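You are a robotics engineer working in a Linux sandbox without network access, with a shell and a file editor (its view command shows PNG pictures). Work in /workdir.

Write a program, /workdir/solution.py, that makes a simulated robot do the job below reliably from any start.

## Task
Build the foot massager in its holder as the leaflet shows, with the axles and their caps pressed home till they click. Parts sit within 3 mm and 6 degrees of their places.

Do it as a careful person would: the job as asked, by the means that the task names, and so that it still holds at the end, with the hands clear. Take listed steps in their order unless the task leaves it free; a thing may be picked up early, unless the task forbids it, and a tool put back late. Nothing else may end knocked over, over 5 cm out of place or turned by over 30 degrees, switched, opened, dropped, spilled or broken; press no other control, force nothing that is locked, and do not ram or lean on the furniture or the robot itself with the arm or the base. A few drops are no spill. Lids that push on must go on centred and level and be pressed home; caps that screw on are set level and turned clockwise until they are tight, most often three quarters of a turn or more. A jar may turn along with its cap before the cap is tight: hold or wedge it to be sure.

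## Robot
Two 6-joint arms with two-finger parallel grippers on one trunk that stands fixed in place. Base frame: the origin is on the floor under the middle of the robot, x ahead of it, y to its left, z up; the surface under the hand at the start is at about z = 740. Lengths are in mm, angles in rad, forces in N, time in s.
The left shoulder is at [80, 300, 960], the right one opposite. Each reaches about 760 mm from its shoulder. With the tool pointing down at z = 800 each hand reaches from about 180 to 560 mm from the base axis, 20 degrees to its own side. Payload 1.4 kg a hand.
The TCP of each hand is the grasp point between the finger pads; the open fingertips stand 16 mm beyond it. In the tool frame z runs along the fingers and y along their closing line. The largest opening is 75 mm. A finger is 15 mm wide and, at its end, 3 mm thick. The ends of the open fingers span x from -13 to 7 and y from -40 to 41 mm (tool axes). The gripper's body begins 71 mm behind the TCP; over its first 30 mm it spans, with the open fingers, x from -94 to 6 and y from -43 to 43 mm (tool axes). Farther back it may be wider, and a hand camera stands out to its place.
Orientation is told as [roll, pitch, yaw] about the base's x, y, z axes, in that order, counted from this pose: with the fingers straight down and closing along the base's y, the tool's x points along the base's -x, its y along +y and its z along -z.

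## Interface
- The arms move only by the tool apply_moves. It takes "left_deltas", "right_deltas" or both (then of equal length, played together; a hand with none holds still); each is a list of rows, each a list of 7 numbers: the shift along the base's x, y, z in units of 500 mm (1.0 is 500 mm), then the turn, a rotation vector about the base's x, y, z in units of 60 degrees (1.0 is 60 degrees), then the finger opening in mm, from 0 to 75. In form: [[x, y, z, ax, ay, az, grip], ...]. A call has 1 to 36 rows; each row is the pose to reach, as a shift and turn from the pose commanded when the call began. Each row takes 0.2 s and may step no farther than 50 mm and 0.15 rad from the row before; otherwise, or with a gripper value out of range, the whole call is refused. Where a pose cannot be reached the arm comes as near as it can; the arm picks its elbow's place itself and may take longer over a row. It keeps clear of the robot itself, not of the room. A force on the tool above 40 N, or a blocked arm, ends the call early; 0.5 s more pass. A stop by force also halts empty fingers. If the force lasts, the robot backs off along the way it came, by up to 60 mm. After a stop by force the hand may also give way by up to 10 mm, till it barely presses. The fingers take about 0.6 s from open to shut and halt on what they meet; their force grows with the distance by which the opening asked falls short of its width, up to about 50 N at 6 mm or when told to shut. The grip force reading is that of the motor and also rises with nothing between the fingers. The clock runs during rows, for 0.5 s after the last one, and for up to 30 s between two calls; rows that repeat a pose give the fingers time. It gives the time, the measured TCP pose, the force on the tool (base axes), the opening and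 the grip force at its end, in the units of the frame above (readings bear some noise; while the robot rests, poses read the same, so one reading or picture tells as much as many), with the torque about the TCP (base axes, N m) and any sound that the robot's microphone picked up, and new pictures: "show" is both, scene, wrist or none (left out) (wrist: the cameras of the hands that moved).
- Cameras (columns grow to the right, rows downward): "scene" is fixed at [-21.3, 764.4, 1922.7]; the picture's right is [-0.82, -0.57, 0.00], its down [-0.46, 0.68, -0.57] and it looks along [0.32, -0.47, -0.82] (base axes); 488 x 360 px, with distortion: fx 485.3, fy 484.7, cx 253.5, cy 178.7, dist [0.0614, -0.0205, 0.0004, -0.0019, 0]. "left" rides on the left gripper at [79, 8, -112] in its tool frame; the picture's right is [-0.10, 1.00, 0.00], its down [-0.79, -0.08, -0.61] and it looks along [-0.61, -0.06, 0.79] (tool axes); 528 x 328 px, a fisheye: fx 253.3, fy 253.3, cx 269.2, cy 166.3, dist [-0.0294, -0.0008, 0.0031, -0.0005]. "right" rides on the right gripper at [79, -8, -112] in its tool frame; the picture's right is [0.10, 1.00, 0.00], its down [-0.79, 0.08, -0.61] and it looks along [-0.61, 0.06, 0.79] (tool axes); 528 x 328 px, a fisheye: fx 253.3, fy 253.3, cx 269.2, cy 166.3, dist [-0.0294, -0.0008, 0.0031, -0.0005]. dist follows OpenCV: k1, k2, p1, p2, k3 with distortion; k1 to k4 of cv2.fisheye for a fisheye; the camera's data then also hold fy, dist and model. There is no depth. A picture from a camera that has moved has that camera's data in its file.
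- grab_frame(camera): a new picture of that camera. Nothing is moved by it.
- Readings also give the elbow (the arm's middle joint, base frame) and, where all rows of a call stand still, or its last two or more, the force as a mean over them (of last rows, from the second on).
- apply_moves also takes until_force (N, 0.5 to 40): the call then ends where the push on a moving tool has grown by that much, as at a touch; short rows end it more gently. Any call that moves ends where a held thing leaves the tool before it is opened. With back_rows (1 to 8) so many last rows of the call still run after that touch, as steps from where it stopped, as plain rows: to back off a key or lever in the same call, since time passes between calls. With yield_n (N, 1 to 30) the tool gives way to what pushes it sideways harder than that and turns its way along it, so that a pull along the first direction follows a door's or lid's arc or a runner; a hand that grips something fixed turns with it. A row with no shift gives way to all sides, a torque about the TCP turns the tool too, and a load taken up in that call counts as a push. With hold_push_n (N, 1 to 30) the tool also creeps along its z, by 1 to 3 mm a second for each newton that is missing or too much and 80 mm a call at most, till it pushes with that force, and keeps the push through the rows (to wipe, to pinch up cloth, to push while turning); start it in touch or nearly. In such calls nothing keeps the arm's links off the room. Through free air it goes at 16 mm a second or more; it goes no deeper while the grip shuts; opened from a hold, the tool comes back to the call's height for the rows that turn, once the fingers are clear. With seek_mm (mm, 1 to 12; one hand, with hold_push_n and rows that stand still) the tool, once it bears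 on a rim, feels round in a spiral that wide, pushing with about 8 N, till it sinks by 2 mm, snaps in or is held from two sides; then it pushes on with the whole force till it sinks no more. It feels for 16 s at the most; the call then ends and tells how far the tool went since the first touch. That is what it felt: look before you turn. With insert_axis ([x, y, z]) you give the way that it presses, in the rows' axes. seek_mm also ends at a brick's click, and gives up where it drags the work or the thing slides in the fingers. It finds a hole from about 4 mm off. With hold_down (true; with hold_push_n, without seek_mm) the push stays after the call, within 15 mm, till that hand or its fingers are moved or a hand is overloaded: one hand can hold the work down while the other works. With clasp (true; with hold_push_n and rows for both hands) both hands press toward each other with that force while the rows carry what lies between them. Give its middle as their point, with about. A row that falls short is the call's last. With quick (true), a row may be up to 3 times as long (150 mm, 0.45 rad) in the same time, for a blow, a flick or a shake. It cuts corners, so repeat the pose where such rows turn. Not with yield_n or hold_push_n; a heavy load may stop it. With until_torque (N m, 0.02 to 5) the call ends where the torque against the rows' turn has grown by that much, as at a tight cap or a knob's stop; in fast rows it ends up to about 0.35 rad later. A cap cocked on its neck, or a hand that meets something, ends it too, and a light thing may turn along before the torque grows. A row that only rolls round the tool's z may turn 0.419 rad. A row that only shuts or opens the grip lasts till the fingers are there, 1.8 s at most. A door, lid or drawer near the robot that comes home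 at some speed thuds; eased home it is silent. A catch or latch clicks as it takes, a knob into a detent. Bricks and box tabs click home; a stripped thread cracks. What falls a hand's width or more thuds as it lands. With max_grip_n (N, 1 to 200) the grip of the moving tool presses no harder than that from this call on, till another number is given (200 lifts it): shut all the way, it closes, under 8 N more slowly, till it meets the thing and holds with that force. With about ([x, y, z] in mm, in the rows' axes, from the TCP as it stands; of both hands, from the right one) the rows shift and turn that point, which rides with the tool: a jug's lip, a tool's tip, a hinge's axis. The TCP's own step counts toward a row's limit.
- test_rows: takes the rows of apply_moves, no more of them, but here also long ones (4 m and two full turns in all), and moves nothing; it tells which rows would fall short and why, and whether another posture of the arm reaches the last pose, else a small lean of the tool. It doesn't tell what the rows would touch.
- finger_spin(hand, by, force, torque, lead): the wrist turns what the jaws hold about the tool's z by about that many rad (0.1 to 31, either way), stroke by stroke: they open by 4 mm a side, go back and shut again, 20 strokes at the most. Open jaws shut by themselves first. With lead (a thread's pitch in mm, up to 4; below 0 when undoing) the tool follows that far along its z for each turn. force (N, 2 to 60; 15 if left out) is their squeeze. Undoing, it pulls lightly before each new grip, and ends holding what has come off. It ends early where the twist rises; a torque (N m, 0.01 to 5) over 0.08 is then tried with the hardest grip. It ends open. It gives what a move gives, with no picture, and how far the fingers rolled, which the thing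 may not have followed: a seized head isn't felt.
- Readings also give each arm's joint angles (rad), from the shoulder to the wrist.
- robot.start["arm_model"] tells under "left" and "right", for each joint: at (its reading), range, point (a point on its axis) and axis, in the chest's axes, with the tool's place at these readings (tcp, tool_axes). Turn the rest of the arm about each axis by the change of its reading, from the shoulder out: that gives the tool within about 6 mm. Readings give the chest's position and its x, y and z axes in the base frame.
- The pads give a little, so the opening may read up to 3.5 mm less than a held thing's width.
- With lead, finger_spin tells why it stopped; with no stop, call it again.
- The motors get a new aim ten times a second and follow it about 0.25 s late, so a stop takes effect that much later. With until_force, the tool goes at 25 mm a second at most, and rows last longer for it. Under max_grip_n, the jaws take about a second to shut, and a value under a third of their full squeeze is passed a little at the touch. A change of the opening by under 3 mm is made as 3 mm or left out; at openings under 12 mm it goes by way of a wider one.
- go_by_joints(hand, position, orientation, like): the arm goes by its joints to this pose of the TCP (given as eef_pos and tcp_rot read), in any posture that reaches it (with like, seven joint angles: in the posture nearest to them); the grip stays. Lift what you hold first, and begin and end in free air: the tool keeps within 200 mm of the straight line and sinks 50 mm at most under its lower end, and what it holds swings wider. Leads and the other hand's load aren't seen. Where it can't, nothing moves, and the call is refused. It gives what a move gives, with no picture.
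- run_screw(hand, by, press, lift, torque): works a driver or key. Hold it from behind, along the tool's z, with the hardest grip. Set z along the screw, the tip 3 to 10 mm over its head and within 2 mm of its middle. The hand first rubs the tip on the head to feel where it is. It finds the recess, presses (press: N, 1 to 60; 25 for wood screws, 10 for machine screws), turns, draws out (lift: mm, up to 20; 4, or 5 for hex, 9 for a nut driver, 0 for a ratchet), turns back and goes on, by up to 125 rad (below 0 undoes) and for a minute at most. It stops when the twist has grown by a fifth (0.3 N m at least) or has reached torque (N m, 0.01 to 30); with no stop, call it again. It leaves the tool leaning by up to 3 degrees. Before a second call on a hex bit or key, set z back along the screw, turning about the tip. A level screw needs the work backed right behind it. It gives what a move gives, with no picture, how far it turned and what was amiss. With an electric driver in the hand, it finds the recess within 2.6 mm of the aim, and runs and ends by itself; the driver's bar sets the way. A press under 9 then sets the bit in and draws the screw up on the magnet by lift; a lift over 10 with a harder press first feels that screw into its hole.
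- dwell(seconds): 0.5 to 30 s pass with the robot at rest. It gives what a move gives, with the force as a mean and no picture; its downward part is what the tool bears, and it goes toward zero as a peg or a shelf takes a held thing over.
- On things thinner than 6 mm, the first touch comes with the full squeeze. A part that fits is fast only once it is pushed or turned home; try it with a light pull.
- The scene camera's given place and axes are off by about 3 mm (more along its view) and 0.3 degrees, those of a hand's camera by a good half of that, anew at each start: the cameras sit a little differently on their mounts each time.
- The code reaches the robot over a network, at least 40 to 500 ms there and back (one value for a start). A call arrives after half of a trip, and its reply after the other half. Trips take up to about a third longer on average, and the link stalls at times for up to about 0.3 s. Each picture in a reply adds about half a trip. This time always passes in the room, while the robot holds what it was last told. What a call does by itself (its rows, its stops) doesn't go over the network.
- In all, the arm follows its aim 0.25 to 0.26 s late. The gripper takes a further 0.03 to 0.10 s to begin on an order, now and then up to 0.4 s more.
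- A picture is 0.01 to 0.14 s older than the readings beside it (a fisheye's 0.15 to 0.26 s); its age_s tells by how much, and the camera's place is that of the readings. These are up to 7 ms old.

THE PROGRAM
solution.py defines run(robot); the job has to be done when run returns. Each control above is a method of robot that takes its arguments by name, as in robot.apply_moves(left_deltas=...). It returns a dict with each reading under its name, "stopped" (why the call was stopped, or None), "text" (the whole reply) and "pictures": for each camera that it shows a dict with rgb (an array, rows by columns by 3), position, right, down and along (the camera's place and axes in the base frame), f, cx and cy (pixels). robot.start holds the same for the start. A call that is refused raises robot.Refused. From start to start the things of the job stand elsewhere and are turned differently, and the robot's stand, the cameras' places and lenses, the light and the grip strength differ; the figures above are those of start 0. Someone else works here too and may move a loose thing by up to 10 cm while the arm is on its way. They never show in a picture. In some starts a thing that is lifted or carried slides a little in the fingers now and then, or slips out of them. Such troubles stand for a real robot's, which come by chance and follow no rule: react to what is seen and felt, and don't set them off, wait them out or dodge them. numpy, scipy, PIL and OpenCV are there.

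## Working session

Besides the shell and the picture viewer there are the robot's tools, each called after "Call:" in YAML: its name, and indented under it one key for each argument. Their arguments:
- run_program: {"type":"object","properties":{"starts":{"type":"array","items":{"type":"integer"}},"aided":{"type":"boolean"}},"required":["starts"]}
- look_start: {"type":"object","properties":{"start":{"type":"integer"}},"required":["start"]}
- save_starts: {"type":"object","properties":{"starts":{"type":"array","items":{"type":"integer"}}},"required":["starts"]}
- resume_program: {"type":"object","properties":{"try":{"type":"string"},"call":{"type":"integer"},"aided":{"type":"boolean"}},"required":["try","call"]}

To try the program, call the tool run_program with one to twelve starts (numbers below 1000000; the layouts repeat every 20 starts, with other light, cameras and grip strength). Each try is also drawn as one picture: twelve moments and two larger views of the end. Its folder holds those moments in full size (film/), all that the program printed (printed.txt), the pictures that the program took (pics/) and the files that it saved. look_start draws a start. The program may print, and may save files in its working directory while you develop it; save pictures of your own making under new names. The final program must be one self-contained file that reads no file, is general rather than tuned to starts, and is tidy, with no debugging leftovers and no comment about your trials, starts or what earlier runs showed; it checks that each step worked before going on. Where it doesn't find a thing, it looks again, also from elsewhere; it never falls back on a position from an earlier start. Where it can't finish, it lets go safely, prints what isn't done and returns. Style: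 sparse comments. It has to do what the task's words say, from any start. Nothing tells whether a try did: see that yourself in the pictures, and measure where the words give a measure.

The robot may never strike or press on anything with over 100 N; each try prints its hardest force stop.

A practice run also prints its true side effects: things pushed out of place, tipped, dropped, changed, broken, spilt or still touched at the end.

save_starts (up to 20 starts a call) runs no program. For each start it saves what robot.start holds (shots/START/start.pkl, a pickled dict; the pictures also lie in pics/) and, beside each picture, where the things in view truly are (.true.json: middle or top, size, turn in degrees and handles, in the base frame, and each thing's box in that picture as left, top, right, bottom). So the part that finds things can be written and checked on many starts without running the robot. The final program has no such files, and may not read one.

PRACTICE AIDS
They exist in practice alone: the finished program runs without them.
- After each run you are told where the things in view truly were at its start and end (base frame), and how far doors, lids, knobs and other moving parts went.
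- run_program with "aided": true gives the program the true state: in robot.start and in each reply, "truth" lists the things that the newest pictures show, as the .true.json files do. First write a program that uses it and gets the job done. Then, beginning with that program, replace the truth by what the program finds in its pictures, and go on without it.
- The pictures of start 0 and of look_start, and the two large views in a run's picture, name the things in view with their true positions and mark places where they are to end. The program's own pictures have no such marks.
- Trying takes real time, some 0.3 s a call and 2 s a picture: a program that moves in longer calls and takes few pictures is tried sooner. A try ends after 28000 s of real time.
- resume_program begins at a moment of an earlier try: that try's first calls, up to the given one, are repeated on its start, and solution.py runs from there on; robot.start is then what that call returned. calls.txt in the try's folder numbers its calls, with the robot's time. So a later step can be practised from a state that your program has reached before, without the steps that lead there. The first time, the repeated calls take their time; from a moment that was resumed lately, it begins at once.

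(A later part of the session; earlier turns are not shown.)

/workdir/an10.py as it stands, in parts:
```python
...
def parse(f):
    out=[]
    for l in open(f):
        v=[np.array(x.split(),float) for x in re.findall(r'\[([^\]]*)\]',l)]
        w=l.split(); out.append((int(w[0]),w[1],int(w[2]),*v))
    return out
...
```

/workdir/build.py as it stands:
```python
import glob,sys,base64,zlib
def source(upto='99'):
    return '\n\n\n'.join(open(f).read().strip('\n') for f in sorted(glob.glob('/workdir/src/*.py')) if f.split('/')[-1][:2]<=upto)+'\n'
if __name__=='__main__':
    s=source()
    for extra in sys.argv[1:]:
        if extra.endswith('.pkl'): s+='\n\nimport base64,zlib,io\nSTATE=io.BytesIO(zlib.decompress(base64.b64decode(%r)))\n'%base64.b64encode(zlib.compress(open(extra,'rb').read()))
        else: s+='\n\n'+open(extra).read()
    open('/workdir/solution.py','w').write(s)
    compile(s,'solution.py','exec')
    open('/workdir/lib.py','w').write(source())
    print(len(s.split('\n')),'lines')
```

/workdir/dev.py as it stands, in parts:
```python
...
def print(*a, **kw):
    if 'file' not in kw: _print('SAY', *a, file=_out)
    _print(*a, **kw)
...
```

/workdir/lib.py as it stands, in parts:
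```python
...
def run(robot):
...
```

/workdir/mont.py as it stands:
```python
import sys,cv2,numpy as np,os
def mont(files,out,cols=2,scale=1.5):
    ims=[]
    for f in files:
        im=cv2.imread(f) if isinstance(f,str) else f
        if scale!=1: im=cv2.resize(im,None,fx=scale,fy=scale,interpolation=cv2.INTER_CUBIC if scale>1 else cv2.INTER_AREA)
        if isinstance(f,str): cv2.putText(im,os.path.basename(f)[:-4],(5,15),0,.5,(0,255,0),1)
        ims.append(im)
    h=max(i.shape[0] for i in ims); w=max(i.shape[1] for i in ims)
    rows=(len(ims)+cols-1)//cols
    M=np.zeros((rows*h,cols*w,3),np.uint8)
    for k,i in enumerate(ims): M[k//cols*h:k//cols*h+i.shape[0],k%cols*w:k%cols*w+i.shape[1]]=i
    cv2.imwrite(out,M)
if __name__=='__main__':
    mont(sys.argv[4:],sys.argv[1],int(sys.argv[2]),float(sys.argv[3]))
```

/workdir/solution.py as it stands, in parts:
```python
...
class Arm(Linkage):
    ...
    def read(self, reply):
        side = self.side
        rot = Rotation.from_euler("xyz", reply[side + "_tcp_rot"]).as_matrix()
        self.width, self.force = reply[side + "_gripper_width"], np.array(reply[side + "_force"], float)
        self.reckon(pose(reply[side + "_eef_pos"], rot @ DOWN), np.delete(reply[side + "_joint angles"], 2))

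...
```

Call:
resume_program:
  try: "044_start59"
  call: 295

```text
start 59: the program ran to its end; ended at 727 s after 59 calls; force stops 0; side effects: none; picture: runs/045_start59/film.png
truly, at the start (base frame, mm): ribbed roller middle [244.0, -112.0, 761.0], turned 70.0 degrees; knobbed roller middle [496.0, -292.0, 761.0], turned 179.0 degrees; ribbed roller middle [579.0, 158.0, 761.0], turned -9.0 degrees; knobbed roller middle [295.0, -178.0, 761.0], turned 174.0 degrees; ribbed roller middle [484.0, 129.0, 761.0], turned -81.0 degrees; knobbed roller middle [413.0, 222.0, 761.0], turned 63.0 degrees; middle rail middle [513.0, 44.0, 747.0], turned -11.0 degrees; knobbed roller middle [628.0, -578.0, 761.0], turned 128.0 degrees; ribbed roller middle [359.0, -157.0, 761.0], turned -34.0 degrees; knobbed roller middle [364.0, -452.0, 761.0], turned -92.0 degrees; ribbed roller middle [619.0, -206.0, 761.0], turned -17.0 degrees; knobbed roller middle [585.0, 235.0, 761.0], turned -54.0 degrees; ribbed roller middle [643.0, -144.0, 761.0], turned -80.0 degrees; end board middle [345.0, 83.0, 749.0], turned -102.0 degrees; wooden axle middle [639.0, -377.0, 860.0], turned -98.0 degrees; wooden axle middle [632.0, -424.0, 860.0], turned -98.0 degrees
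truly, at the end (base frame, mm): ribbed roller middle [244.0, -112.0, 761.0], turned 70.0 degrees; knobbed roller middle [496.0, -292.0, 761.0], turned 179.0 degrees; ribbed roller middle [579.0, 158.0, 761.0], turned -9.0 degrees; knobbed roller middle [295.0, -178.0, 761.0], turned 174.0 degrees; ribbed roller middle [480.0, -105.0, 785.0], turned -75.0 degrees; knobbed roller middle [413.0, 222.0, 761.0], turned 63.0 degrees; middle rail middle [513.0, 44.0, 747.0], turned -11.0 degrees; knobbed roller middle [480.0, -104.0, 827.0], turned -75.0 degrees; ribbed roller middle [359.0, -157.0, 761.0], turned -34.0 degrees; knobbed roller middle [479.0, -151.0, 785.0], turned 62.0 degrees; ribbed roller middle [480.0, -197.0, 785.0], turned -19.0 degrees; knobbed roller middle [585.0, 235.0, 761.0], turned -54.0 degrees; ribbed roller middle [643.0, -144.0, 761.0], turned -80.0 degrees; end board middle [345.0, 83.0, 749.0], turned -102.0 degrees; wooden axle middle [480.0, -104.0, 862.0], turned -76.0 degrees; wooden axle middle [479.0, -151.0, 862.0], turned 55.0 degrees
Trying again: the left arm was held back.
FAILED SEAT DONE
```

```bash
cd /workdir && grep -v "registered\|^ *File\|^    \|settle\|look #" runs/045_start59/log.txt | cut -c1-150 | head -30
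```

```text
CHECKPOINT 295 clock 598.6 wall 27 cpu 0
  MAP #296  +kno[594. 362.][-0.95 -0.3  -0.  ]0.92
SAY Trying again: the left arm was held back.
   #299 ['left hand out of reach, approached as far as the arm can: row 4 (row 4: the arm is stretched; short by 8.0 mm and 0.087 rad)']
CHECKPOINT 299 clock 608.8 wall 34 cpu 2
  MAP #305  +kno[597. 364.][-0.94 -0.35 -0.  ]0.91
PLAN #305 the knobbed roller at 42 mm over hole 3 left [558. 349. 759.] [ 0.67  0.25 -0.69]
  width 36.9 in hand [ 14.54  -3.26 -14.65] [-0.7  -0.04  0.72] 0.46
RELAY leave [370. 348. 759.]
CHECKPOINT 325 clock 670.9 wall 102 cpu 22
PLAN #326 the knobbed roller at 42 mm over hole 3 left [391. 313. 759.] [ 0.29 -0.48 -0.82]
  width 36.9 in hand [20.31 -4.58 17.  ] [-0.82  0.   -0.58] 0.67
  dipped #352 [  0.1   0.7 -18.5] [0.6 1. ] F [-1.7  0.9  2.2]
   #353 ['heard: thud']
Traceback (most recent call last):
RuntimeError: SEAT DONE

SAY FAILED SEAT DONE
END wall 162 cpu 26
```

```bash
cd /workdir && grep -c "held back" runs/0{29,30,31,39}*/log.txt | grep -v ":0"; grep -c "does not get" runs/0{29,30,31,39}*/log.txt | grep -v ":0"; python3 - <<'E'
import json,glob,os
for d in ('runs/037_start52','runs/038_start57'):
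    calls=[l.split() for l in open(d+'/calls.txt')]
    grabs=[int(c[0]) for c in calls if c[3]=='grab_frame']
    pics=dict(zip(grabs,sorted([f for f in glob.glob(d+'/pics/*.png') if '/000_' not in f],key=lambda f:int(os.path.basename(f).split('_')[0]))))
    s='';run=0
    for c in calls:
        n=int(c[0])
        if c[3]=='grab_frame':
            k=os.path.basename(pics[n]).split('_')[1][0]
            s+=(str(run) if run else '')+('\n#%d %ss S '%(n,c[1]) if k=='s' else k.upper()); run=0
        elif c[3]=='apply_moves': run+=1
        else: s+='J'
    print(d,s)
E
```

```text
runs/029_start39/log.txt:1
runs/031_start40/log.txt:1
runs/031_start41/log.txt:9
runs/029_start38/log.txt:2
runs/031_start41/log.txt:3
runs/037_start52 4
#5 8.5s S 1L1L1L1L1R1R1R1R2
#24 47.9s S 
#25 51.2s S 1R1R3R8RL2RL14
#62 119.1s S 2R1R2R7RL2RL16
#100 189.1s S 1R1R3R6RL2RL17R
#139 259.8s S 2L1L2L4LR2LR6LR9
#175 322.0s S 1R1R3R5RL2RL3RL5
#205 374.4s S 1R1R2R4RL2RL10R
#234 422.8s S 1L1L4L5LR2LR7LR4
#268 478.3s S 2R1R2R6RL2RL6
#295 529.1s S 2R1R3R5RL2RL8R
#325 585.4s S 1R1R3R3R1L1L6L3LR2LR12LR3LR5R
#383 686.9s S 1R1R3R4RL2RL3RL6
#413 736.4s S 1L1L3L5LR2LR14LR9LR4LR7
#473 833.3s S 2R1R3R6RL2RL8R
#504 893.7s S 1L1L3L5LR2LR4LR7
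#537 946.5s S 1L1L3L4LR2LR3LR4LR4LR10
#583 1015.1s S 1L1L4L5LR2LR7LR7LR3LR13R
#641 1113.7s S 1R1R2R3R1L1L5L3LR2LR14LR13LR8LR2LR6R
#724 1249.6s S 1R1R2R4RL2RL3RL2RL4RL4
#761 1303.8s S 1R1R3R2RL2RL3RL3RL4RL2
#796 1354.5s S 1R1R2R4RL2RL4RL5RL6R
runs/038_start57 4
#5 8.1s S 1L1L1L1L1R1R1R1R2
#24 47.0s S 
#25 49.8s S 1L1L4L8LR2LR3LR15
#69 124.3s S 2L1L3L6LR2LR10LR14
#117 214.6s S 2R1R2R8RL2RL21L
#162 301.0s S 1L1L2L4LR2LR5LR6
#193 353.0s S 1L1L2L7LR2LR4LR6
#226 406.7s S 1L1L3L5LR2LR10L
#257 462.4s S 1L1L5L6LR2LR9
#289 515.6s S 1L1L3L5LR2LR7
#316 562.9s S 1R1R5R7RL2RL9L
#350 624.4s S 2R1R2R6RL2RL8RL4RL3RL6L
#399 705.5s S 1L1L3L6LR2LR6
#426 749.2s S 1L1L4L5LR2LR3LR5
#457 799.6s S 1R1R3R5RL2RL5RL8L
#493 867.9s S 1R1R2R5RL2RL5RL4RL6
#531 931.0s S 1R1R3R6RL2RL7RL5
#566 990.5s S 2L1L3L6LR2LR4LR3LR9L
#609 1065.7s S 3R1R2R6RL2RL9RL2RL7L
#654 1146.1s S 1L1L3L5LR2LR5LR3LR2
#688 1197.3s S 2L1L17
#711 1239.8s S 1L1L2L4LR2LR5LR3LR2
#743 1286.0s S 2L1L11L4LR2LR13LR9LR3LR5LR5L
```

```bash
cd /workdir && python3 - <<'E'
import json,glob,os,subprocess
fs=[]
for d,lo,hi in (('runs/038_start57',688,717),):
    calls=[l.split() for l in open(d+'/calls.txt')]
    grabs=[int(c[0]) for c in calls if c[3]=='grab_frame']
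    pics=dict(zip(grabs,sorted([f for f in glob.glob(d+'/pics/*.png') if '/000_' not in f],key=lambda f:int(os.path.basename(f).split('_')[0]))))
    for n in grabs:
        if lo<=n<=hi: fs.append(pics[n]); print(n,pics[n],[round(x) for x in json.load(open(pics[n][:-3]+'json'))['position']])
subprocess.run(['python3','mont.py','v/m.png','3','0.8',*fs])
E
grep -B4 -A3 "does not get" runs/029_start38/log.txt | cut -c1-170 | head -24
```

```text
688 runs/038_start57/pics/739_scene.png [141, -668, 1375]
691 runs/038_start57/pics/742_left.png [243, 62, 814]
693 runs/038_start57/pics/744_left.png [242, 59, 787]
711 runs/038_start57/pics/762_scene.png [141, -668, 1375]
713 runs/038_start57/pics/764_left.png [237, 93, 814]
715 runs/038_start57/pics/766_left.png [242, 90, 789]
  look #121 left moved [-0.  -0.  -0.1] 0.01deg sup 9999877959580908993  0.6s
  settle #135 13 14 calls [ 2.2 -0.5 -1.5  0.1 -0.7  0. ] -> [ 2.1  0.   0.6 -0.2 -0.4 -0.5]
  look #137 right moved [-0.8  1.4  0.3] 0.23deg sup 999887956399993 load [88.  -1.2 56.1] [-49.   -0.3 -29.2] 0.73 0.6s
  look #137 left moved [-0.  -0.  -0.1] 0.02deg sup 9999887959380909993  0.7s
SAY Trying again: the right arm does not get to its place.
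CHECKPOINT 154 clock 272.0 wall 287 cpu 23
  look #157 right moved [-0.  -0.9 -0.4] 0.39deg sup 99988755998993 load [88.8 -1.3 55. ] [-49.4  -0.2 -28.5] 0.73 0.7s
  look #157 left moved [ 0.   0.  -0.2] 0.06deg sup 9999887955995908993  0.7s
--
  look #430 left moved [-0.7 -0.1  0.4] 0.13deg sup 989968099890989003 load [-8.3  1.  32.4] [-40.3  -0.2 -40.3] 0.86 0.7s
  look #430 right moved [ 0.1 -0.1  0.6] 0.13deg sup 98996809989098093  0.7s
  look #434 left moved [ 0.  -0.1 -0.5] 0.04deg sup 9997570990890988003 load [-8.3  1.  32.3] [-40.2  -0.2 -40.4] 0.90 0.8s
  look #434 right moved [-0.1 -0.1 -0. ] 0.03deg sup 999757099089098093  0.8s
SAY Trying again: the left arm does not get to its place.
REDO #451 the axle at -14 mm over hole 2 [ 2.4 -2.5 -0.4]
TAKEOVER right [-0.    0.86 -0.51]
  look #454 right moved [ 0.8 -0.1 -0. ] 0.14deg sup 046009085009003  0.3s
```

View /workdir/v/m.png

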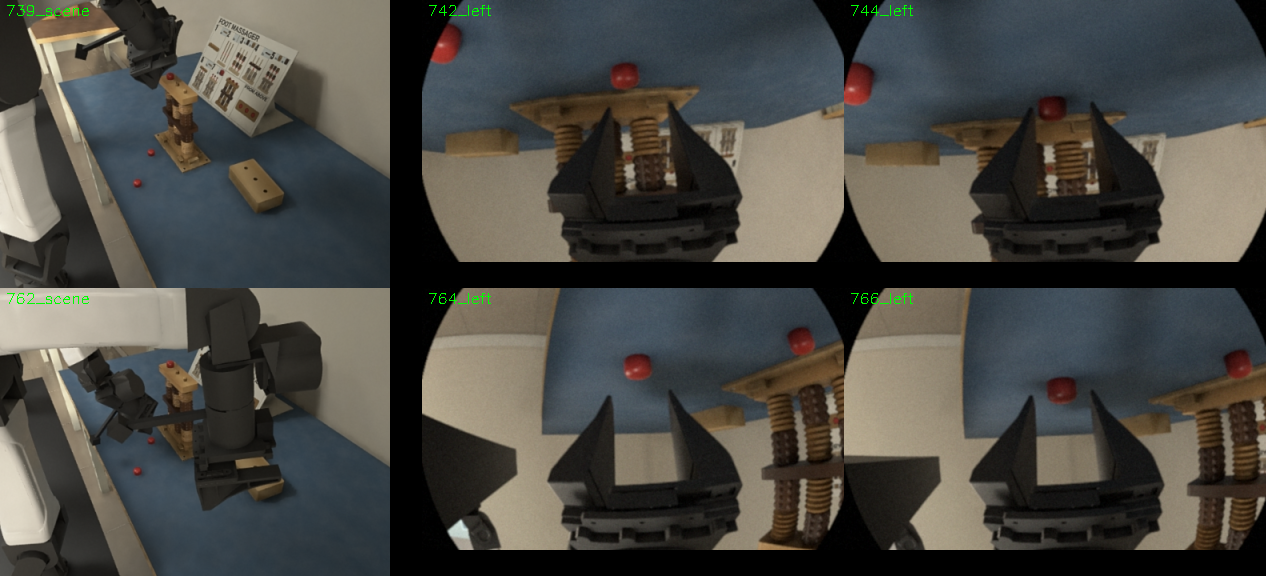

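```bash
cd /workdir && python3 build.py && cp solution.py final_046.py && wc -l solution.py && python3 -c "import ast;ast.parse(open('solution.py').read());print('ok')" && grep -n "open(\|pickle\|truth\|import " solution.py | head -30 && diff <(cat final_037.py) solution.py | head -200
```

```text
2213 lines
2212 solution.py
ok
2:import contextlib
3:import functools
4:import itertools
6:import cv2
7:import numpy as np
8:from scipy.spatial.distance import cdist
9:from scipy.spatial.transform import Rotation
446a447,449
> SIGHTED = [60, 60, 0.15, 0.002, 0.002, 0.2]
> 
> 
795,796c798,799
<         added = []
<         for _, kind, frame in sorted(self.sightings(view), key=lambda sighting: -sighting[0]):
---
>         added, sightings = [], sorted(self.sightings(view), key=lambda sighting: -sighting[0])
>         for _, kind, frame in sightings:
808c811
<             added.append(self.add(thing, [60, 60, 0.15, 0.002, 0.002, 0.2]))
---
>             added.append(self.add(thing, SIGHTED))
815a819,820
>             if lost and thing.kind.family == "roller":
>                 self.rethink(view, thing, [frame for _, kind, frame in sightings if kind is RIBBED])
821a827,838
>     def rethink(self, view, roller, rivals):
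>         """Seen end on, a lying roller has the outline of an upright one; the place of its hole tells which it is."""
>         def trial(frame):
>             self.put(roller, None, frame, SIGHTED)
>             self.fit([view], [roller])
>             return roller.support, roller.frame
> 
>         middle = RIBBED.height / 2 * UP
>         rivals = [frame if (view.eye - frame[:3, 3]) @ frame[:3, 2] > 0 else frame @ end_for_end(RIBBED)
>                   for frame in rivals if norm(carry(frame, middle) - carry(roller.frame, middle)) < 15]
>         trial(max(map(trial, [roller.frame, *rivals[:5]]), key=lambda result: result[0])[1])
> 
987c1004
<         return -6 < self.width - 2 * kind.block[1] < 3
---
>         return -6 < self.width - 2 * kind.block[1] < (6 if kind.family == "roller" else 3)
1346c1363
<         for height, side, slant in grid(heights, (1, -1), (-24, -12, 0, 12, 24)):
---
>         for height, side, slant in grid(heights, (1, -1), np.linspace(-46, 46, 9)):
1350a1368,1369
>         found += [(pose(21 * UP, turn(2, yaw) @ turn(0, side * np.pi / 2)) @ pose([1, 0, -4]), 1)
>                   for yaw, side in grid((0, 0.1), (1, -1)) if kind.family == "roller"]
1430c1449
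<         cost = np.zeros(frames.shape[:2])
---
>         cost = np.where(np.abs(frames[..., 2, 1]) < 0.5, 0, np.inf)
1449a1469,1472
>     def inset(self, points):
>         """How far points lie within the edges of the table, to which the holder is screwed."""
>         return ([346, 655] - np.abs(points[:, :2] - self.rig.holder.place[:2] - [99, 0])).min(1)
> 
1453a1477
>         places = places[self.inset(places) > 36]
1456a1481
>         spacing, enough = 65, min(20 * len(rests), 60)
1458,1459c1483,1484
<             rests = [*rests, *shifted(lying(kind, 360, 60), 6 * (kind is CAP) * UP)]
<         while room.max() > kind.block[1] + 16 and len(found) < min(20 * len(rests), 60):
---
>             rests, spacing, enough = [*rests, *shifted(lying(kind, 360, 60), 6 * (kind is CAP) * UP)], 100, 120
>         while room.max() > kind.block[1] + 16 and len(found) < enough:
1461c1486
<             room[norm(places - place) < 65] = 0
---
>             room[norm(places - place) < spacing] = 0
1463,1464c1488,1490
<                 if all((block_distance(carry(inverse(thing.frame) @ frame, balls[:, :3]), thing.kind.block)
<                         - balls[:, 3]).min() > 14 for thing in things):
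---
>                 centres = carry(frame, balls[:, :3])
>                 gaps = (block_distance(carry(inverse(thing.frame), centres), thing.kind.block) for thing in things)
>                 if self.inset(centres).min() > 0 and all(np.all(each > balls[:, 3] + 14) for each in gaps):
```

```bash
cd /workdir; ls runs | tail -20
```

```text
036_start45
037_start48
037_start50
037_start51
037_start52
037_start53
037_start54
038_start57
038_start58
038_start59
038_start61
039_start52
039_start57
039_start59
040_start59
041_start59
042_start59
043_start59
044_start59
045_start59
```

Call:
run_program:
  starts: [60,66,67,69,72]

```text
start 60: the program ran to its end; ended at 1668 s after 850 calls; force stops 0; side effects: none; picture: runs/046_start60/film.png
truly, at the start (base frame, mm): ribbed roller middle [486.0, 265.0, 761.0], turned -11.0 degrees; knobbed roller middle [502.0, 104.0, 761.0], turned -90.0 degrees; ribbed roller middle [475.0, 340.0, 761.0], turned -34.0 degrees; knobbed roller middle [539.0, -27.0, 761.0], turned 24.0 degrees; ribbed roller middle [400.0, 318.0, 761.0], turned -130.0 degrees; knobbed roller middle [559.0, 263.0, 761.0], turned 91.0 degrees; middle rail middle [312.0, 171.0, 747.0], turned 74.0 degrees; knobbed roller middle [468.0, -54.0, 761.0], turned 85.0 degrees; ribbed roller middle [501.0, 477.0, 761.0], turned -17.0 degrees; knobbed roller middle [243.0, -188.0, 761.0], turned 52.0 degrees; ribbed roller middle [307.0, -154.0, 761.0], turned 75.0 degrees; knobbed roller middle [520.0, 183.0, 761.0], turned 90.0 degrees; ribbed roller middle [544.0, 363.0, 761.0], turned -7.0 degrees; end board middle [329.0, 449.0, 749.0], turned -78.0 degrees; wooden axle middle [395.0, -167.0, 860.0], turned -82.0 degrees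; wooden axle middle [401.0, -215.0, 860.0], turned -82.0 degrees
truly, at the end (base frame, mm): ribbed roller middle [430.0, 100.0, 827.0], turned -19.0 degrees; knobbed roller middle [430.0, 100.0, 785.0], turned -127.0 degrees; ribbed roller middle [429.0, 100.0, 883.0], turned -141.0 degrees; knobbed roller middle [430.0, 54.0, 827.0], turned 67.0 degrees; ribbed roller middle [430.0, 147.0, 925.0], turned -126.0 degrees; knobbed roller middle [430.0, 147.0, 827.0], turned 29.0 degrees; middle rail middle [430.0, 100.0, 855.0], turned 90.0 degrees; knobbed roller middle [429.0, 54.0, 883.0], turned 49.0 degrees; ribbed roller middle [429.0, 146.0, 785.0], turned -72.0 degrees; knobbed roller middle [429.0, 146.0, 883.0], turned 141.0 degrees; ribbed roller middle [429.0, 54.0, 925.0], turned 94.0 degrees; knobbed roller middle [429.0, 101.0, 925.0], turned 65.0 degrees; ribbed roller middle [430.0, 54.0, 785.0], turned -76.0 degrees; end board middle [429.0, 100.0, 955.0], turned 90.0 degrees; axle cap middle [430.0, 146.0, 973.0], turned -46.0 degrees; axle cap middle [430.0, 100.0, 973.0], turned 154.0 degrees
Trying again: the axles lean too far for the rail.
The massager is built.

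start 66: the program ran to its end; ended at 669 s after 343 calls; force stops 0; side effects: none; picture: runs/046_start66/film.png
truly, at the start (base frame, mm): ribbed roller middle [379.0, -276.0, 761.0], turned -6.0 degrees; knobbed roller middle [475.0, -420.0, 761.0], turned -63.0 degrees; ribbed roller middle [296.0, -217.0, 761.0], turned 63.0 degrees; knobbed roller middle [374.0, -352.0, 761.0], turned -18.0 degrees; ribbed roller middle [515.0, 194.0, 761.0], turned -74.0 degrees; knobbed roller middle [347.0, -132.0, 761.0], turned 124.0 degrees; middle rail middle [627.0, -288.0, 747.0], turned 63.0 degrees; knobbed roller middle [344.0, -593.0, 761.0], turned 109.0 degrees; ribbed roller middle [562.0, 80.0, 761.0], turned -149.0 degrees; knobbed roller middle [576.0, -460.0, 761.0], turned 172.0 degrees; ribbed roller middle [444.0, -617.0, 761.0], turned -33.0 degrees; knobbed roller middle [516.0, -90.0, 761.0], turned 18.0 degrees; ribbed roller middle [610.0, -20.0, 761.0], turned -19.0 degrees; end board middle [401.0, 53.0, 749.0], turned -142.0 degrees; wooden axle middle [529.0, -526.0, 860.0], turned -88.0 degrees; wooden axle middle [531.0, -574.0, 860.0], turned -88.0 degrees
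truly, at the end (base frame, mm): ribbed roller middle [480.0, -249.0, 827.0], turned 97.0 degrees; knobbed roller middle [480.0, -250.0, 785.0], turned -29.0 degrees; ribbed roller middle [296.0, -217.0, 761.0], turned 63.0 degrees; knobbed roller middle [374.0, -352.0, 761.0], turned -18.0 degrees; ribbed roller middle [515.0, 194.0, 761.0], turned -74.0 degrees; knobbed roller middle [480.0, -296.0, 827.0], turned 94.0 degrees; middle rail middle [632.0, -357.0, 747.0], turned 63.0 degrees; knobbed roller middle [479.0, -204.0, 827.0], turned 160.0 degrees; ribbed roller middle [479.0, -295.0, 785.0], turned -136.0 degrees; knobbed roller middle [576.0, -460.0, 761.0], turned 172.0 degrees; ribbed roller middle [479.0, -204.0, 785.0], turned 16.0 degrees; knobbed roller middle [516.0, -90.0, 761.0], turned 18.0 degrees; ribbed roller middle [610.0, -20.0, 761.0], turned -19.0 degrees; end board middle [401.0, 53.0, 749.0], turned -142.0 degrees; wooden axle middle [479.0, -204.0, 862.0], turned 52.0 degrees; wooden axle middle [480.0, -249.0, 862.0], turned 53.0 degrees
Trying again: the middle rail is not where it was.
Trying again: no middle rail is within reach.
Trying again: no middle rail is within reach.
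Trying again: no middle rail is within reach.
Trying again: no middle rail is within reach.
Trying again: no middle rail is within reach.
Trying again: no middle rail is within reach.
Trying again: no middle rail is within reach.
Trying again: no middle rail is within reach.
Trying again: no middle rail is within reach.
Trying again: no middle rail is within reach.
Trying again: no middle rail is within reach.
Giving up: the middle rail at 84 mm over hole 2 could not be fitted.
Not fitted: the middle rail at 84 mm over hole 2; the knobbed roller at 98 mm over hole 1; the ribbed roller at 98 mm over hole 2; the knobbed roller at 98 mm over hole 3; the ribbed roller at 140 mm over hole 1; the knobbed roller at 140 mm over hole 2; the ribbed roller at 140 mm over hole 3; the end board at 182 mm over hole 2; the cap at 201 mm over hole 1; the cap at 201 mm over hole 2; the cap at 201 mm over hole 3.

start 67: the program ran to its end; ended at 1489 s after 831 calls; force stops 0; side effects: none; picture: runs/046_start67/film.png
truly, at the start (base frame, mm): ribbed roller middle [658.0, -38.0, 761.0], turned 82.0 degrees; knobbed roller middle [487.0, -350.0, 761.0], turned -149.0 degrees; ribbed roller middle [551.0, 233.0, 761.0], turned 113.0 degrees; knobbed roller middle [478.0, -82.0, 761.0], turned -146.0 degrees; ribbed roller middle [433.0, 255.0, 761.0], turned -77.0 degrees; knobbed roller middle [639.0, 197.0, 761.0], turned 135.0 degrees; middle rail middle [386.0, 34.0, 747.0], turned -133.0 degrees; knobbed roller middle [422.0, -240.0, 761.0], turned -81.0 degrees; ribbed roller middle [369.0, 199.0, 761.0], turned 94.0 degrees; knobbed roller middle [400.0, -116.0, 761.0], turned -20.0 degrees; ribbed roller middle [630.0, 117.0, 761.0], turned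 -99.0 degrees; knobbed roller middle [555.0, 301.0, 761.0], turned -137.0 degrees; ribbed roller middle [415.0, 407.0, 761.0], turned 159.0 degrees; end board middle [598.0, 427.0, 749.0], turned 153.0 degrees; wooden axle middle [623.0, -203.0, 860.0], turned -84.0 degrees; wooden axle middle [628.0, -250.0, 860.0], turned -84.0 degrees
truly, at the end (base frame, mm): ribbed roller middle [529.0, 3.0, 925.0], turned 102.0 degrees; knobbed roller middle [530.0, 3.0, 827.0], turned -132.0 degrees; ribbed roller middle [529.0, 49.0, 883.0], turned 25.0 degrees; knobbed roller middle [529.0, 49.0, 925.0], turned -151.0 degrees; ribbed roller middle [529.0, 95.0, 785.0], turned 149.0 degrees; knobbed roller middle [529.0, 95.0, 827.0], turned 83.0 degrees; middle rail middle [529.0, 49.0, 855.0], turned 90.0 degrees; knobbed roller middle [530.0, 4.0, 883.0], turned 17.0 degrees; ribbed roller middle [530.0, 3.0, 785.0], turned 99.0 degrees; knobbed roller middle [530.0, 50.0, 785.0], turned -31.0 degrees; ribbed roller middle [529.0, 96.0, 925.0], turned -89.0 degrees; knobbed roller middle [529.0, 95.0, 883.0], turned -130.0 degrees; ribbed roller middle [530.0, 49.0, 827.0], turned 16.0 degrees; end board middle [530.0, 50.0, 955.0], turned 90.0 degrees; axle cap middle [530.0, 4.0, 973.0], turned -128.0 degrees; axle cap middle [530.0, 96.0, 973.0], turned -58.0 degrees
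Trying again: the cap is not where it was.
The massager is built.

start 69: the program ran to its end; ended at 1360 s after 780 calls; force stops 0; side effects: none; picture: runs/046_start69/film.png
truly, at the start (base frame, mm): ribbed roller middle [576.0, 70.0, 761.0], turned 156.0 degrees; knobbed roller middle [385.0, -196.0, 761.0], turned 107.0 degrees; ribbed roller middle [469.0, 203.0, 761.0], turned -106.0 degrees; knobbed roller middle [191.0, -286.0, 761.0], turned -57.0 degrees; ribbed roller middle [225.0, 279.0, 761.0], turned 95.0 degrees; knobbed roller middle [520.0, 277.0, 761.0], turned -59.0 degrees; middle rail middle [284.0, 53.0, 747.0], turned 117.0 degrees; knobbed roller middle [252.0, -205.0, 761.0], turned -124.0 degrees; ribbed roller middle [367.0, 295.0, 761.0], turned 84.0 degrees; knobbed roller middle [505.0, -13.0, 761.0], turned 155.0 degrees; ribbed roller middle [575.0, -9.0, 761.0], turned 178.0 degrees; knobbed roller middle [332.0, 390.0, 761.0], turned 100.0 degrees; ribbed roller middle [548.0, 160.0, 761.0], turned 173.0 degrees; end board middle [288.0, 184.0, 749.0], turned 176.0 degrees; wooden axle middle [568.0, -116.0, 860.0], turned -112.0 degrees; wooden axle middle [550.0, -160.0, 860.0], turned -112.0 degrees
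truly, at the end (base frame, mm): ribbed roller middle [430.0, 0.0, 827.0], turned 130.0 degrees; knobbed roller middle [430.0, 46.0, 827.0], turned 117.0 degrees; ribbed roller middle [430.0, -47.0, 785.0], turned 172.0 degrees; knobbed roller middle [429.0, 0.0, 925.0], turned -59.0 degrees; ribbed roller middle [430.0, -46.0, 925.0], turned 10.0 degrees; knobbed roller middle [430.0, 46.0, 883.0], turned -94.0 degrees; middle rail middle [430.0, 0.0, 855.0], turned 91.0 degrees; knobbed roller middle [430.0, 0.0, 785.0], turned -98.0 degrees; ribbed roller middle [430.0, -1.0, 883.0], turned 99.0 degrees; knobbed roller middle [430.0, -47.0, 883.0], turned -109.0 degrees; ribbed roller middle [430.0, 46.0, 925.0], turned -174.0 degrees; knobbed roller middle [430.0, -47.0, 827.0], turned -25.0 degrees; ribbed roller middle [430.0, 46.0, 785.0], turned 140.0 degrees; end board middle [429.0, -1.0, 955.0], turned 90.0 degrees; axle cap middle [430.0, -46.0, 973.0], turned -152.0 degrees; axle cap middle [430.0, 0.0, 973.0], turned 48.0 degrees
Trying again: the knobbed roller is not where it was.
Trying again: the ribbed roller is not where it was.
The massager is built.

start 72: the program ran to its end; ended at 1427 s after 897 calls; force stops 0; side effects: none; picture: runs/046_start72/film.png
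truly, at the start (base frame, mm): ribbed roller middle [518.0, 217.0, 761.0], turned -133.0 degrees; knobbed roller middle [471.0, 86.0, 761.0], turned -107.0 degrees; ribbed roller middle [403.0, 185.0, 761.0], turned 121.0 degrees; knobbed roller middle [474.0, -313.0, 761.0], turned -75.0 degrees; ribbed roller middle [571.0, 361.0, 761.0], turned -119.0 degrees; knobbed roller middle [645.0, -4.0, 761.0], turned -146.0 degrees; middle rail middle [405.0, -90.0, 747.0], turned -87.0 degrees; knobbed roller middle [433.0, -482.0, 761.0], turned -78.0 degrees; ribbed roller middle [333.0, -162.0, 761.0], turned 63.0 degrees; knobbed roller middle [630.0, -116.0, 761.0], turned 157.0 degrees; ribbed roller middle [437.0, -241.0, 761.0], turned -95.0 degrees; knobbed roller middle [553.0, 90.0, 761.0], turned -9.0 degrees; ribbed roller middle [490.0, 297.0, 761.0], turned 159.0 degrees; end board middle [321.0, 89.0, 749.0], turned 91.0 degrees; wooden axle middle [652.0, -348.0, 860.0], turned -107.0 degrees; wooden axle middle [638.0, -394.0, 860.0], turned -107.0 degrees
truly, at the end (base frame, mm): ribbed roller middle [529.0, -54.0, 925.0], turned -117.0 degrees; knobbed roller middle [529.0, -146.0, 827.0], turned -87.0 degrees; ribbed roller middle [530.0, -146.0, 785.0], turned 97.0 degrees; knobbed roller middle [530.0, -146.0, 883.0], turned 23.0 degrees; ribbed roller middle [530.0, -54.0, 785.0], turned -164.0 degrees; knobbed roller middle [529.0, -54.0, 883.0], turned -164.0 degrees; middle rail middle [530.0, -100.0, 855.0], turned -90.0 degrees; knobbed roller middle [530.0, -100.0, 785.0], turned -31.0 degrees; ribbed roller middle [530.0, -101.0, 883.0], turned 20.0 degrees; knobbed roller middle [530.0, -101.0, 925.0], turned 154.0 degrees;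 ribbed roller middle [530.0, -100.0, 827.0], turned -31.0 degrees; knobbed roller middle [530.0, -54.0, 827.0], turned -61.0 degrees; ribbed roller middle [530.0, -146.0, 925.0], turned 164.0 degrees; end board middle [530.0, -100.0, 955.0], turned 90.0 degrees; axle cap middle [530.0, -100.0, 973.0], turned 138.0 degrees; axle cap middle [530.0, -146.0, 973.0], turned 109.0 degrees
The massager is built.
```

View /workdir/runs/046_start66/film.png

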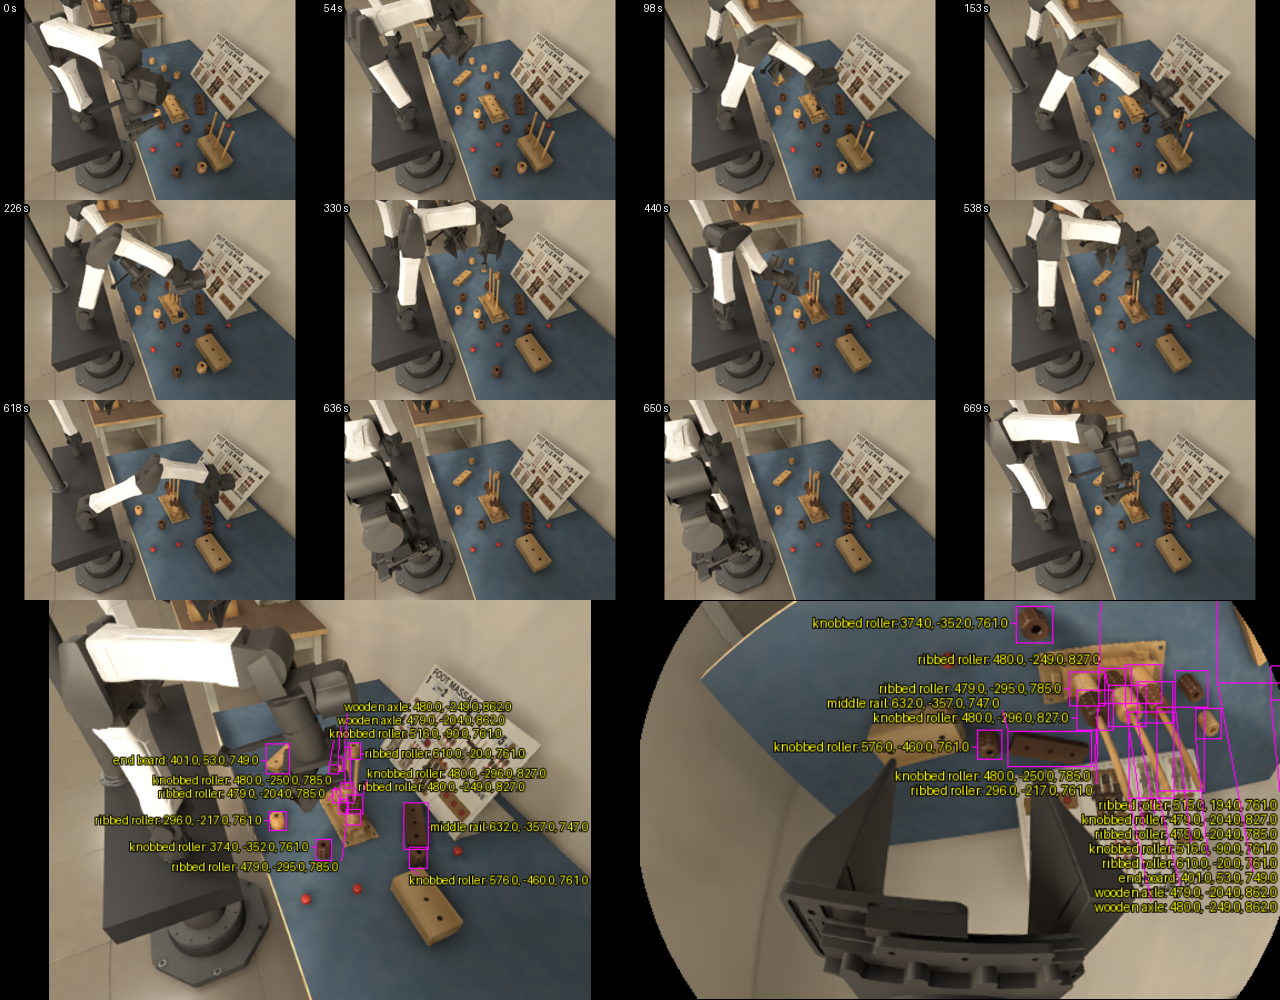

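```bash
cd /workdir && cat runs/046_start66/printed.txt | head -30; tail -60 runs/046_start66/calls.txt; ls runs/046_start66 runs/046_start66/pics | tail -40
```

```text
Trying again: the middle rail is not where it was.
Trying again: no middle rail is within reach.
Trying again: no middle rail is within reach.
Trying again: no middle rail is within reach.
Trying again: no middle rail is within reach.
Trying again: no middle rail is within reach.
Trying again: no middle rail is within reach.
Trying again: no middle rail is within reach.
Trying again: no middle rail is within reach.
Trying again: no middle rail is within reach.
Trying again: no middle rail is within reach.
Trying again: no middle rail is within reach.
Giving up: the middle rail at 84 mm over hole 2 could not be fitted.
Not fitted: the middle rail at 84 mm over hole 2; the knobbed roller at 98 mm over hole 1; the ribbed roller at 98 mm over hole 2; the knobbed roller at 98 mm over hole 3; the ribbed roller at 140 mm over hole 1; the knobbed roller at 140 mm over hole 2; the ribbed roller at 140 mm over hole 3; the end board at 182 mm over hole 2; the cap at 201 mm over hole 1; the cap at 201 mm over hole 2; the cap at 201 mm over hole 3.
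284 529.7 s apply_moves
285 529.9 s grab_frame
286 530.2 s grab_frame
287 532.7 s apply_moves
288 534.8 s apply_moves
289 536.4 s apply_moves
290 537.5 s apply_moves
291 539.3 s apply_moves
292 540.6 s apply_moves
293 542.5 s apply_moves
294 542.8 s grab_frame
295 549.1 s apply_moves
296 552.6 s apply_moves
297 552.9 s grab_frame
298 555.0 s apply_moves
299 555.2 s grab_frame
300 558.6 s apply_moves
301 560.4 s apply_moves
302 560.7 s grab_frame
303 563.4 s apply_moves
304 567.1 s apply_moves
305 573.0 s apply_moves
306 574.2 s apply_moves
307 574.4 s grab_frame
308 574.7 s grab_frame
309 577.5 s apply_moves
310 578.7 s apply_moves
311 578.9 s grab_frame
312 579.3 s grab_frame
313 581.6 s apply_moves
314 583.8 s apply_moves
315 585.3 s apply_moves
316 587.0 s apply_moves
317 588.8 s apply_moves
318 590.1 s apply_moves
319 592.4 s apply_moves
320 598.0 s apply_moves
321 601.0 s apply_moves
322 602.1 s apply_moves
323 602.4 s grab_frame
324 603.0 s grab_frame
325 613.7 s apply_moves
326 613.9 s grab_frame
327 617.6 s apply_moves
328 617.8 s grab_frame
329 619.6 s apply_moves
330 625.4 s apply_moves
331 625.6 s grab_frame
332 629.4 s grab_frame
333 632.8 s grab_frame
334 636.2 s grab_frame
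335 639.7 s grab_frame
336 643.2 s grab_frame
337 646.7 s grab_frame
338 650.2 s grab_frame
339 653.7 s grab_frame
340 657.3 s grab_frame
341 660.9 s grab_frame
342 665.5 s apply_moves
343 668.6 s apply_moves
343_right.json
343_right.png
349_right.json
349_right.png
350_left.json
350_left.png
353_right.json
353_right.png
354_left.json
354_left.png
365_right.json
365_right.png
366_scene.json
366_scene.png
368_right.json
368_right.png
370_scene.json
370_scene.png
373_scene.json
373_scene.png
374_scene.json
374_scene.png
375_scene.json
375_scene.png
376_scene.json
376_scene.png
377_scene.json
377_scene.png
378_scene.json
378_scene.png
379_scene.json
379_scene.png
380_scene.json
380_scene.png
381_scene.json
381_scene.png
382_scene.json
382_scene.png
383_scene.json
383_scene.png
```

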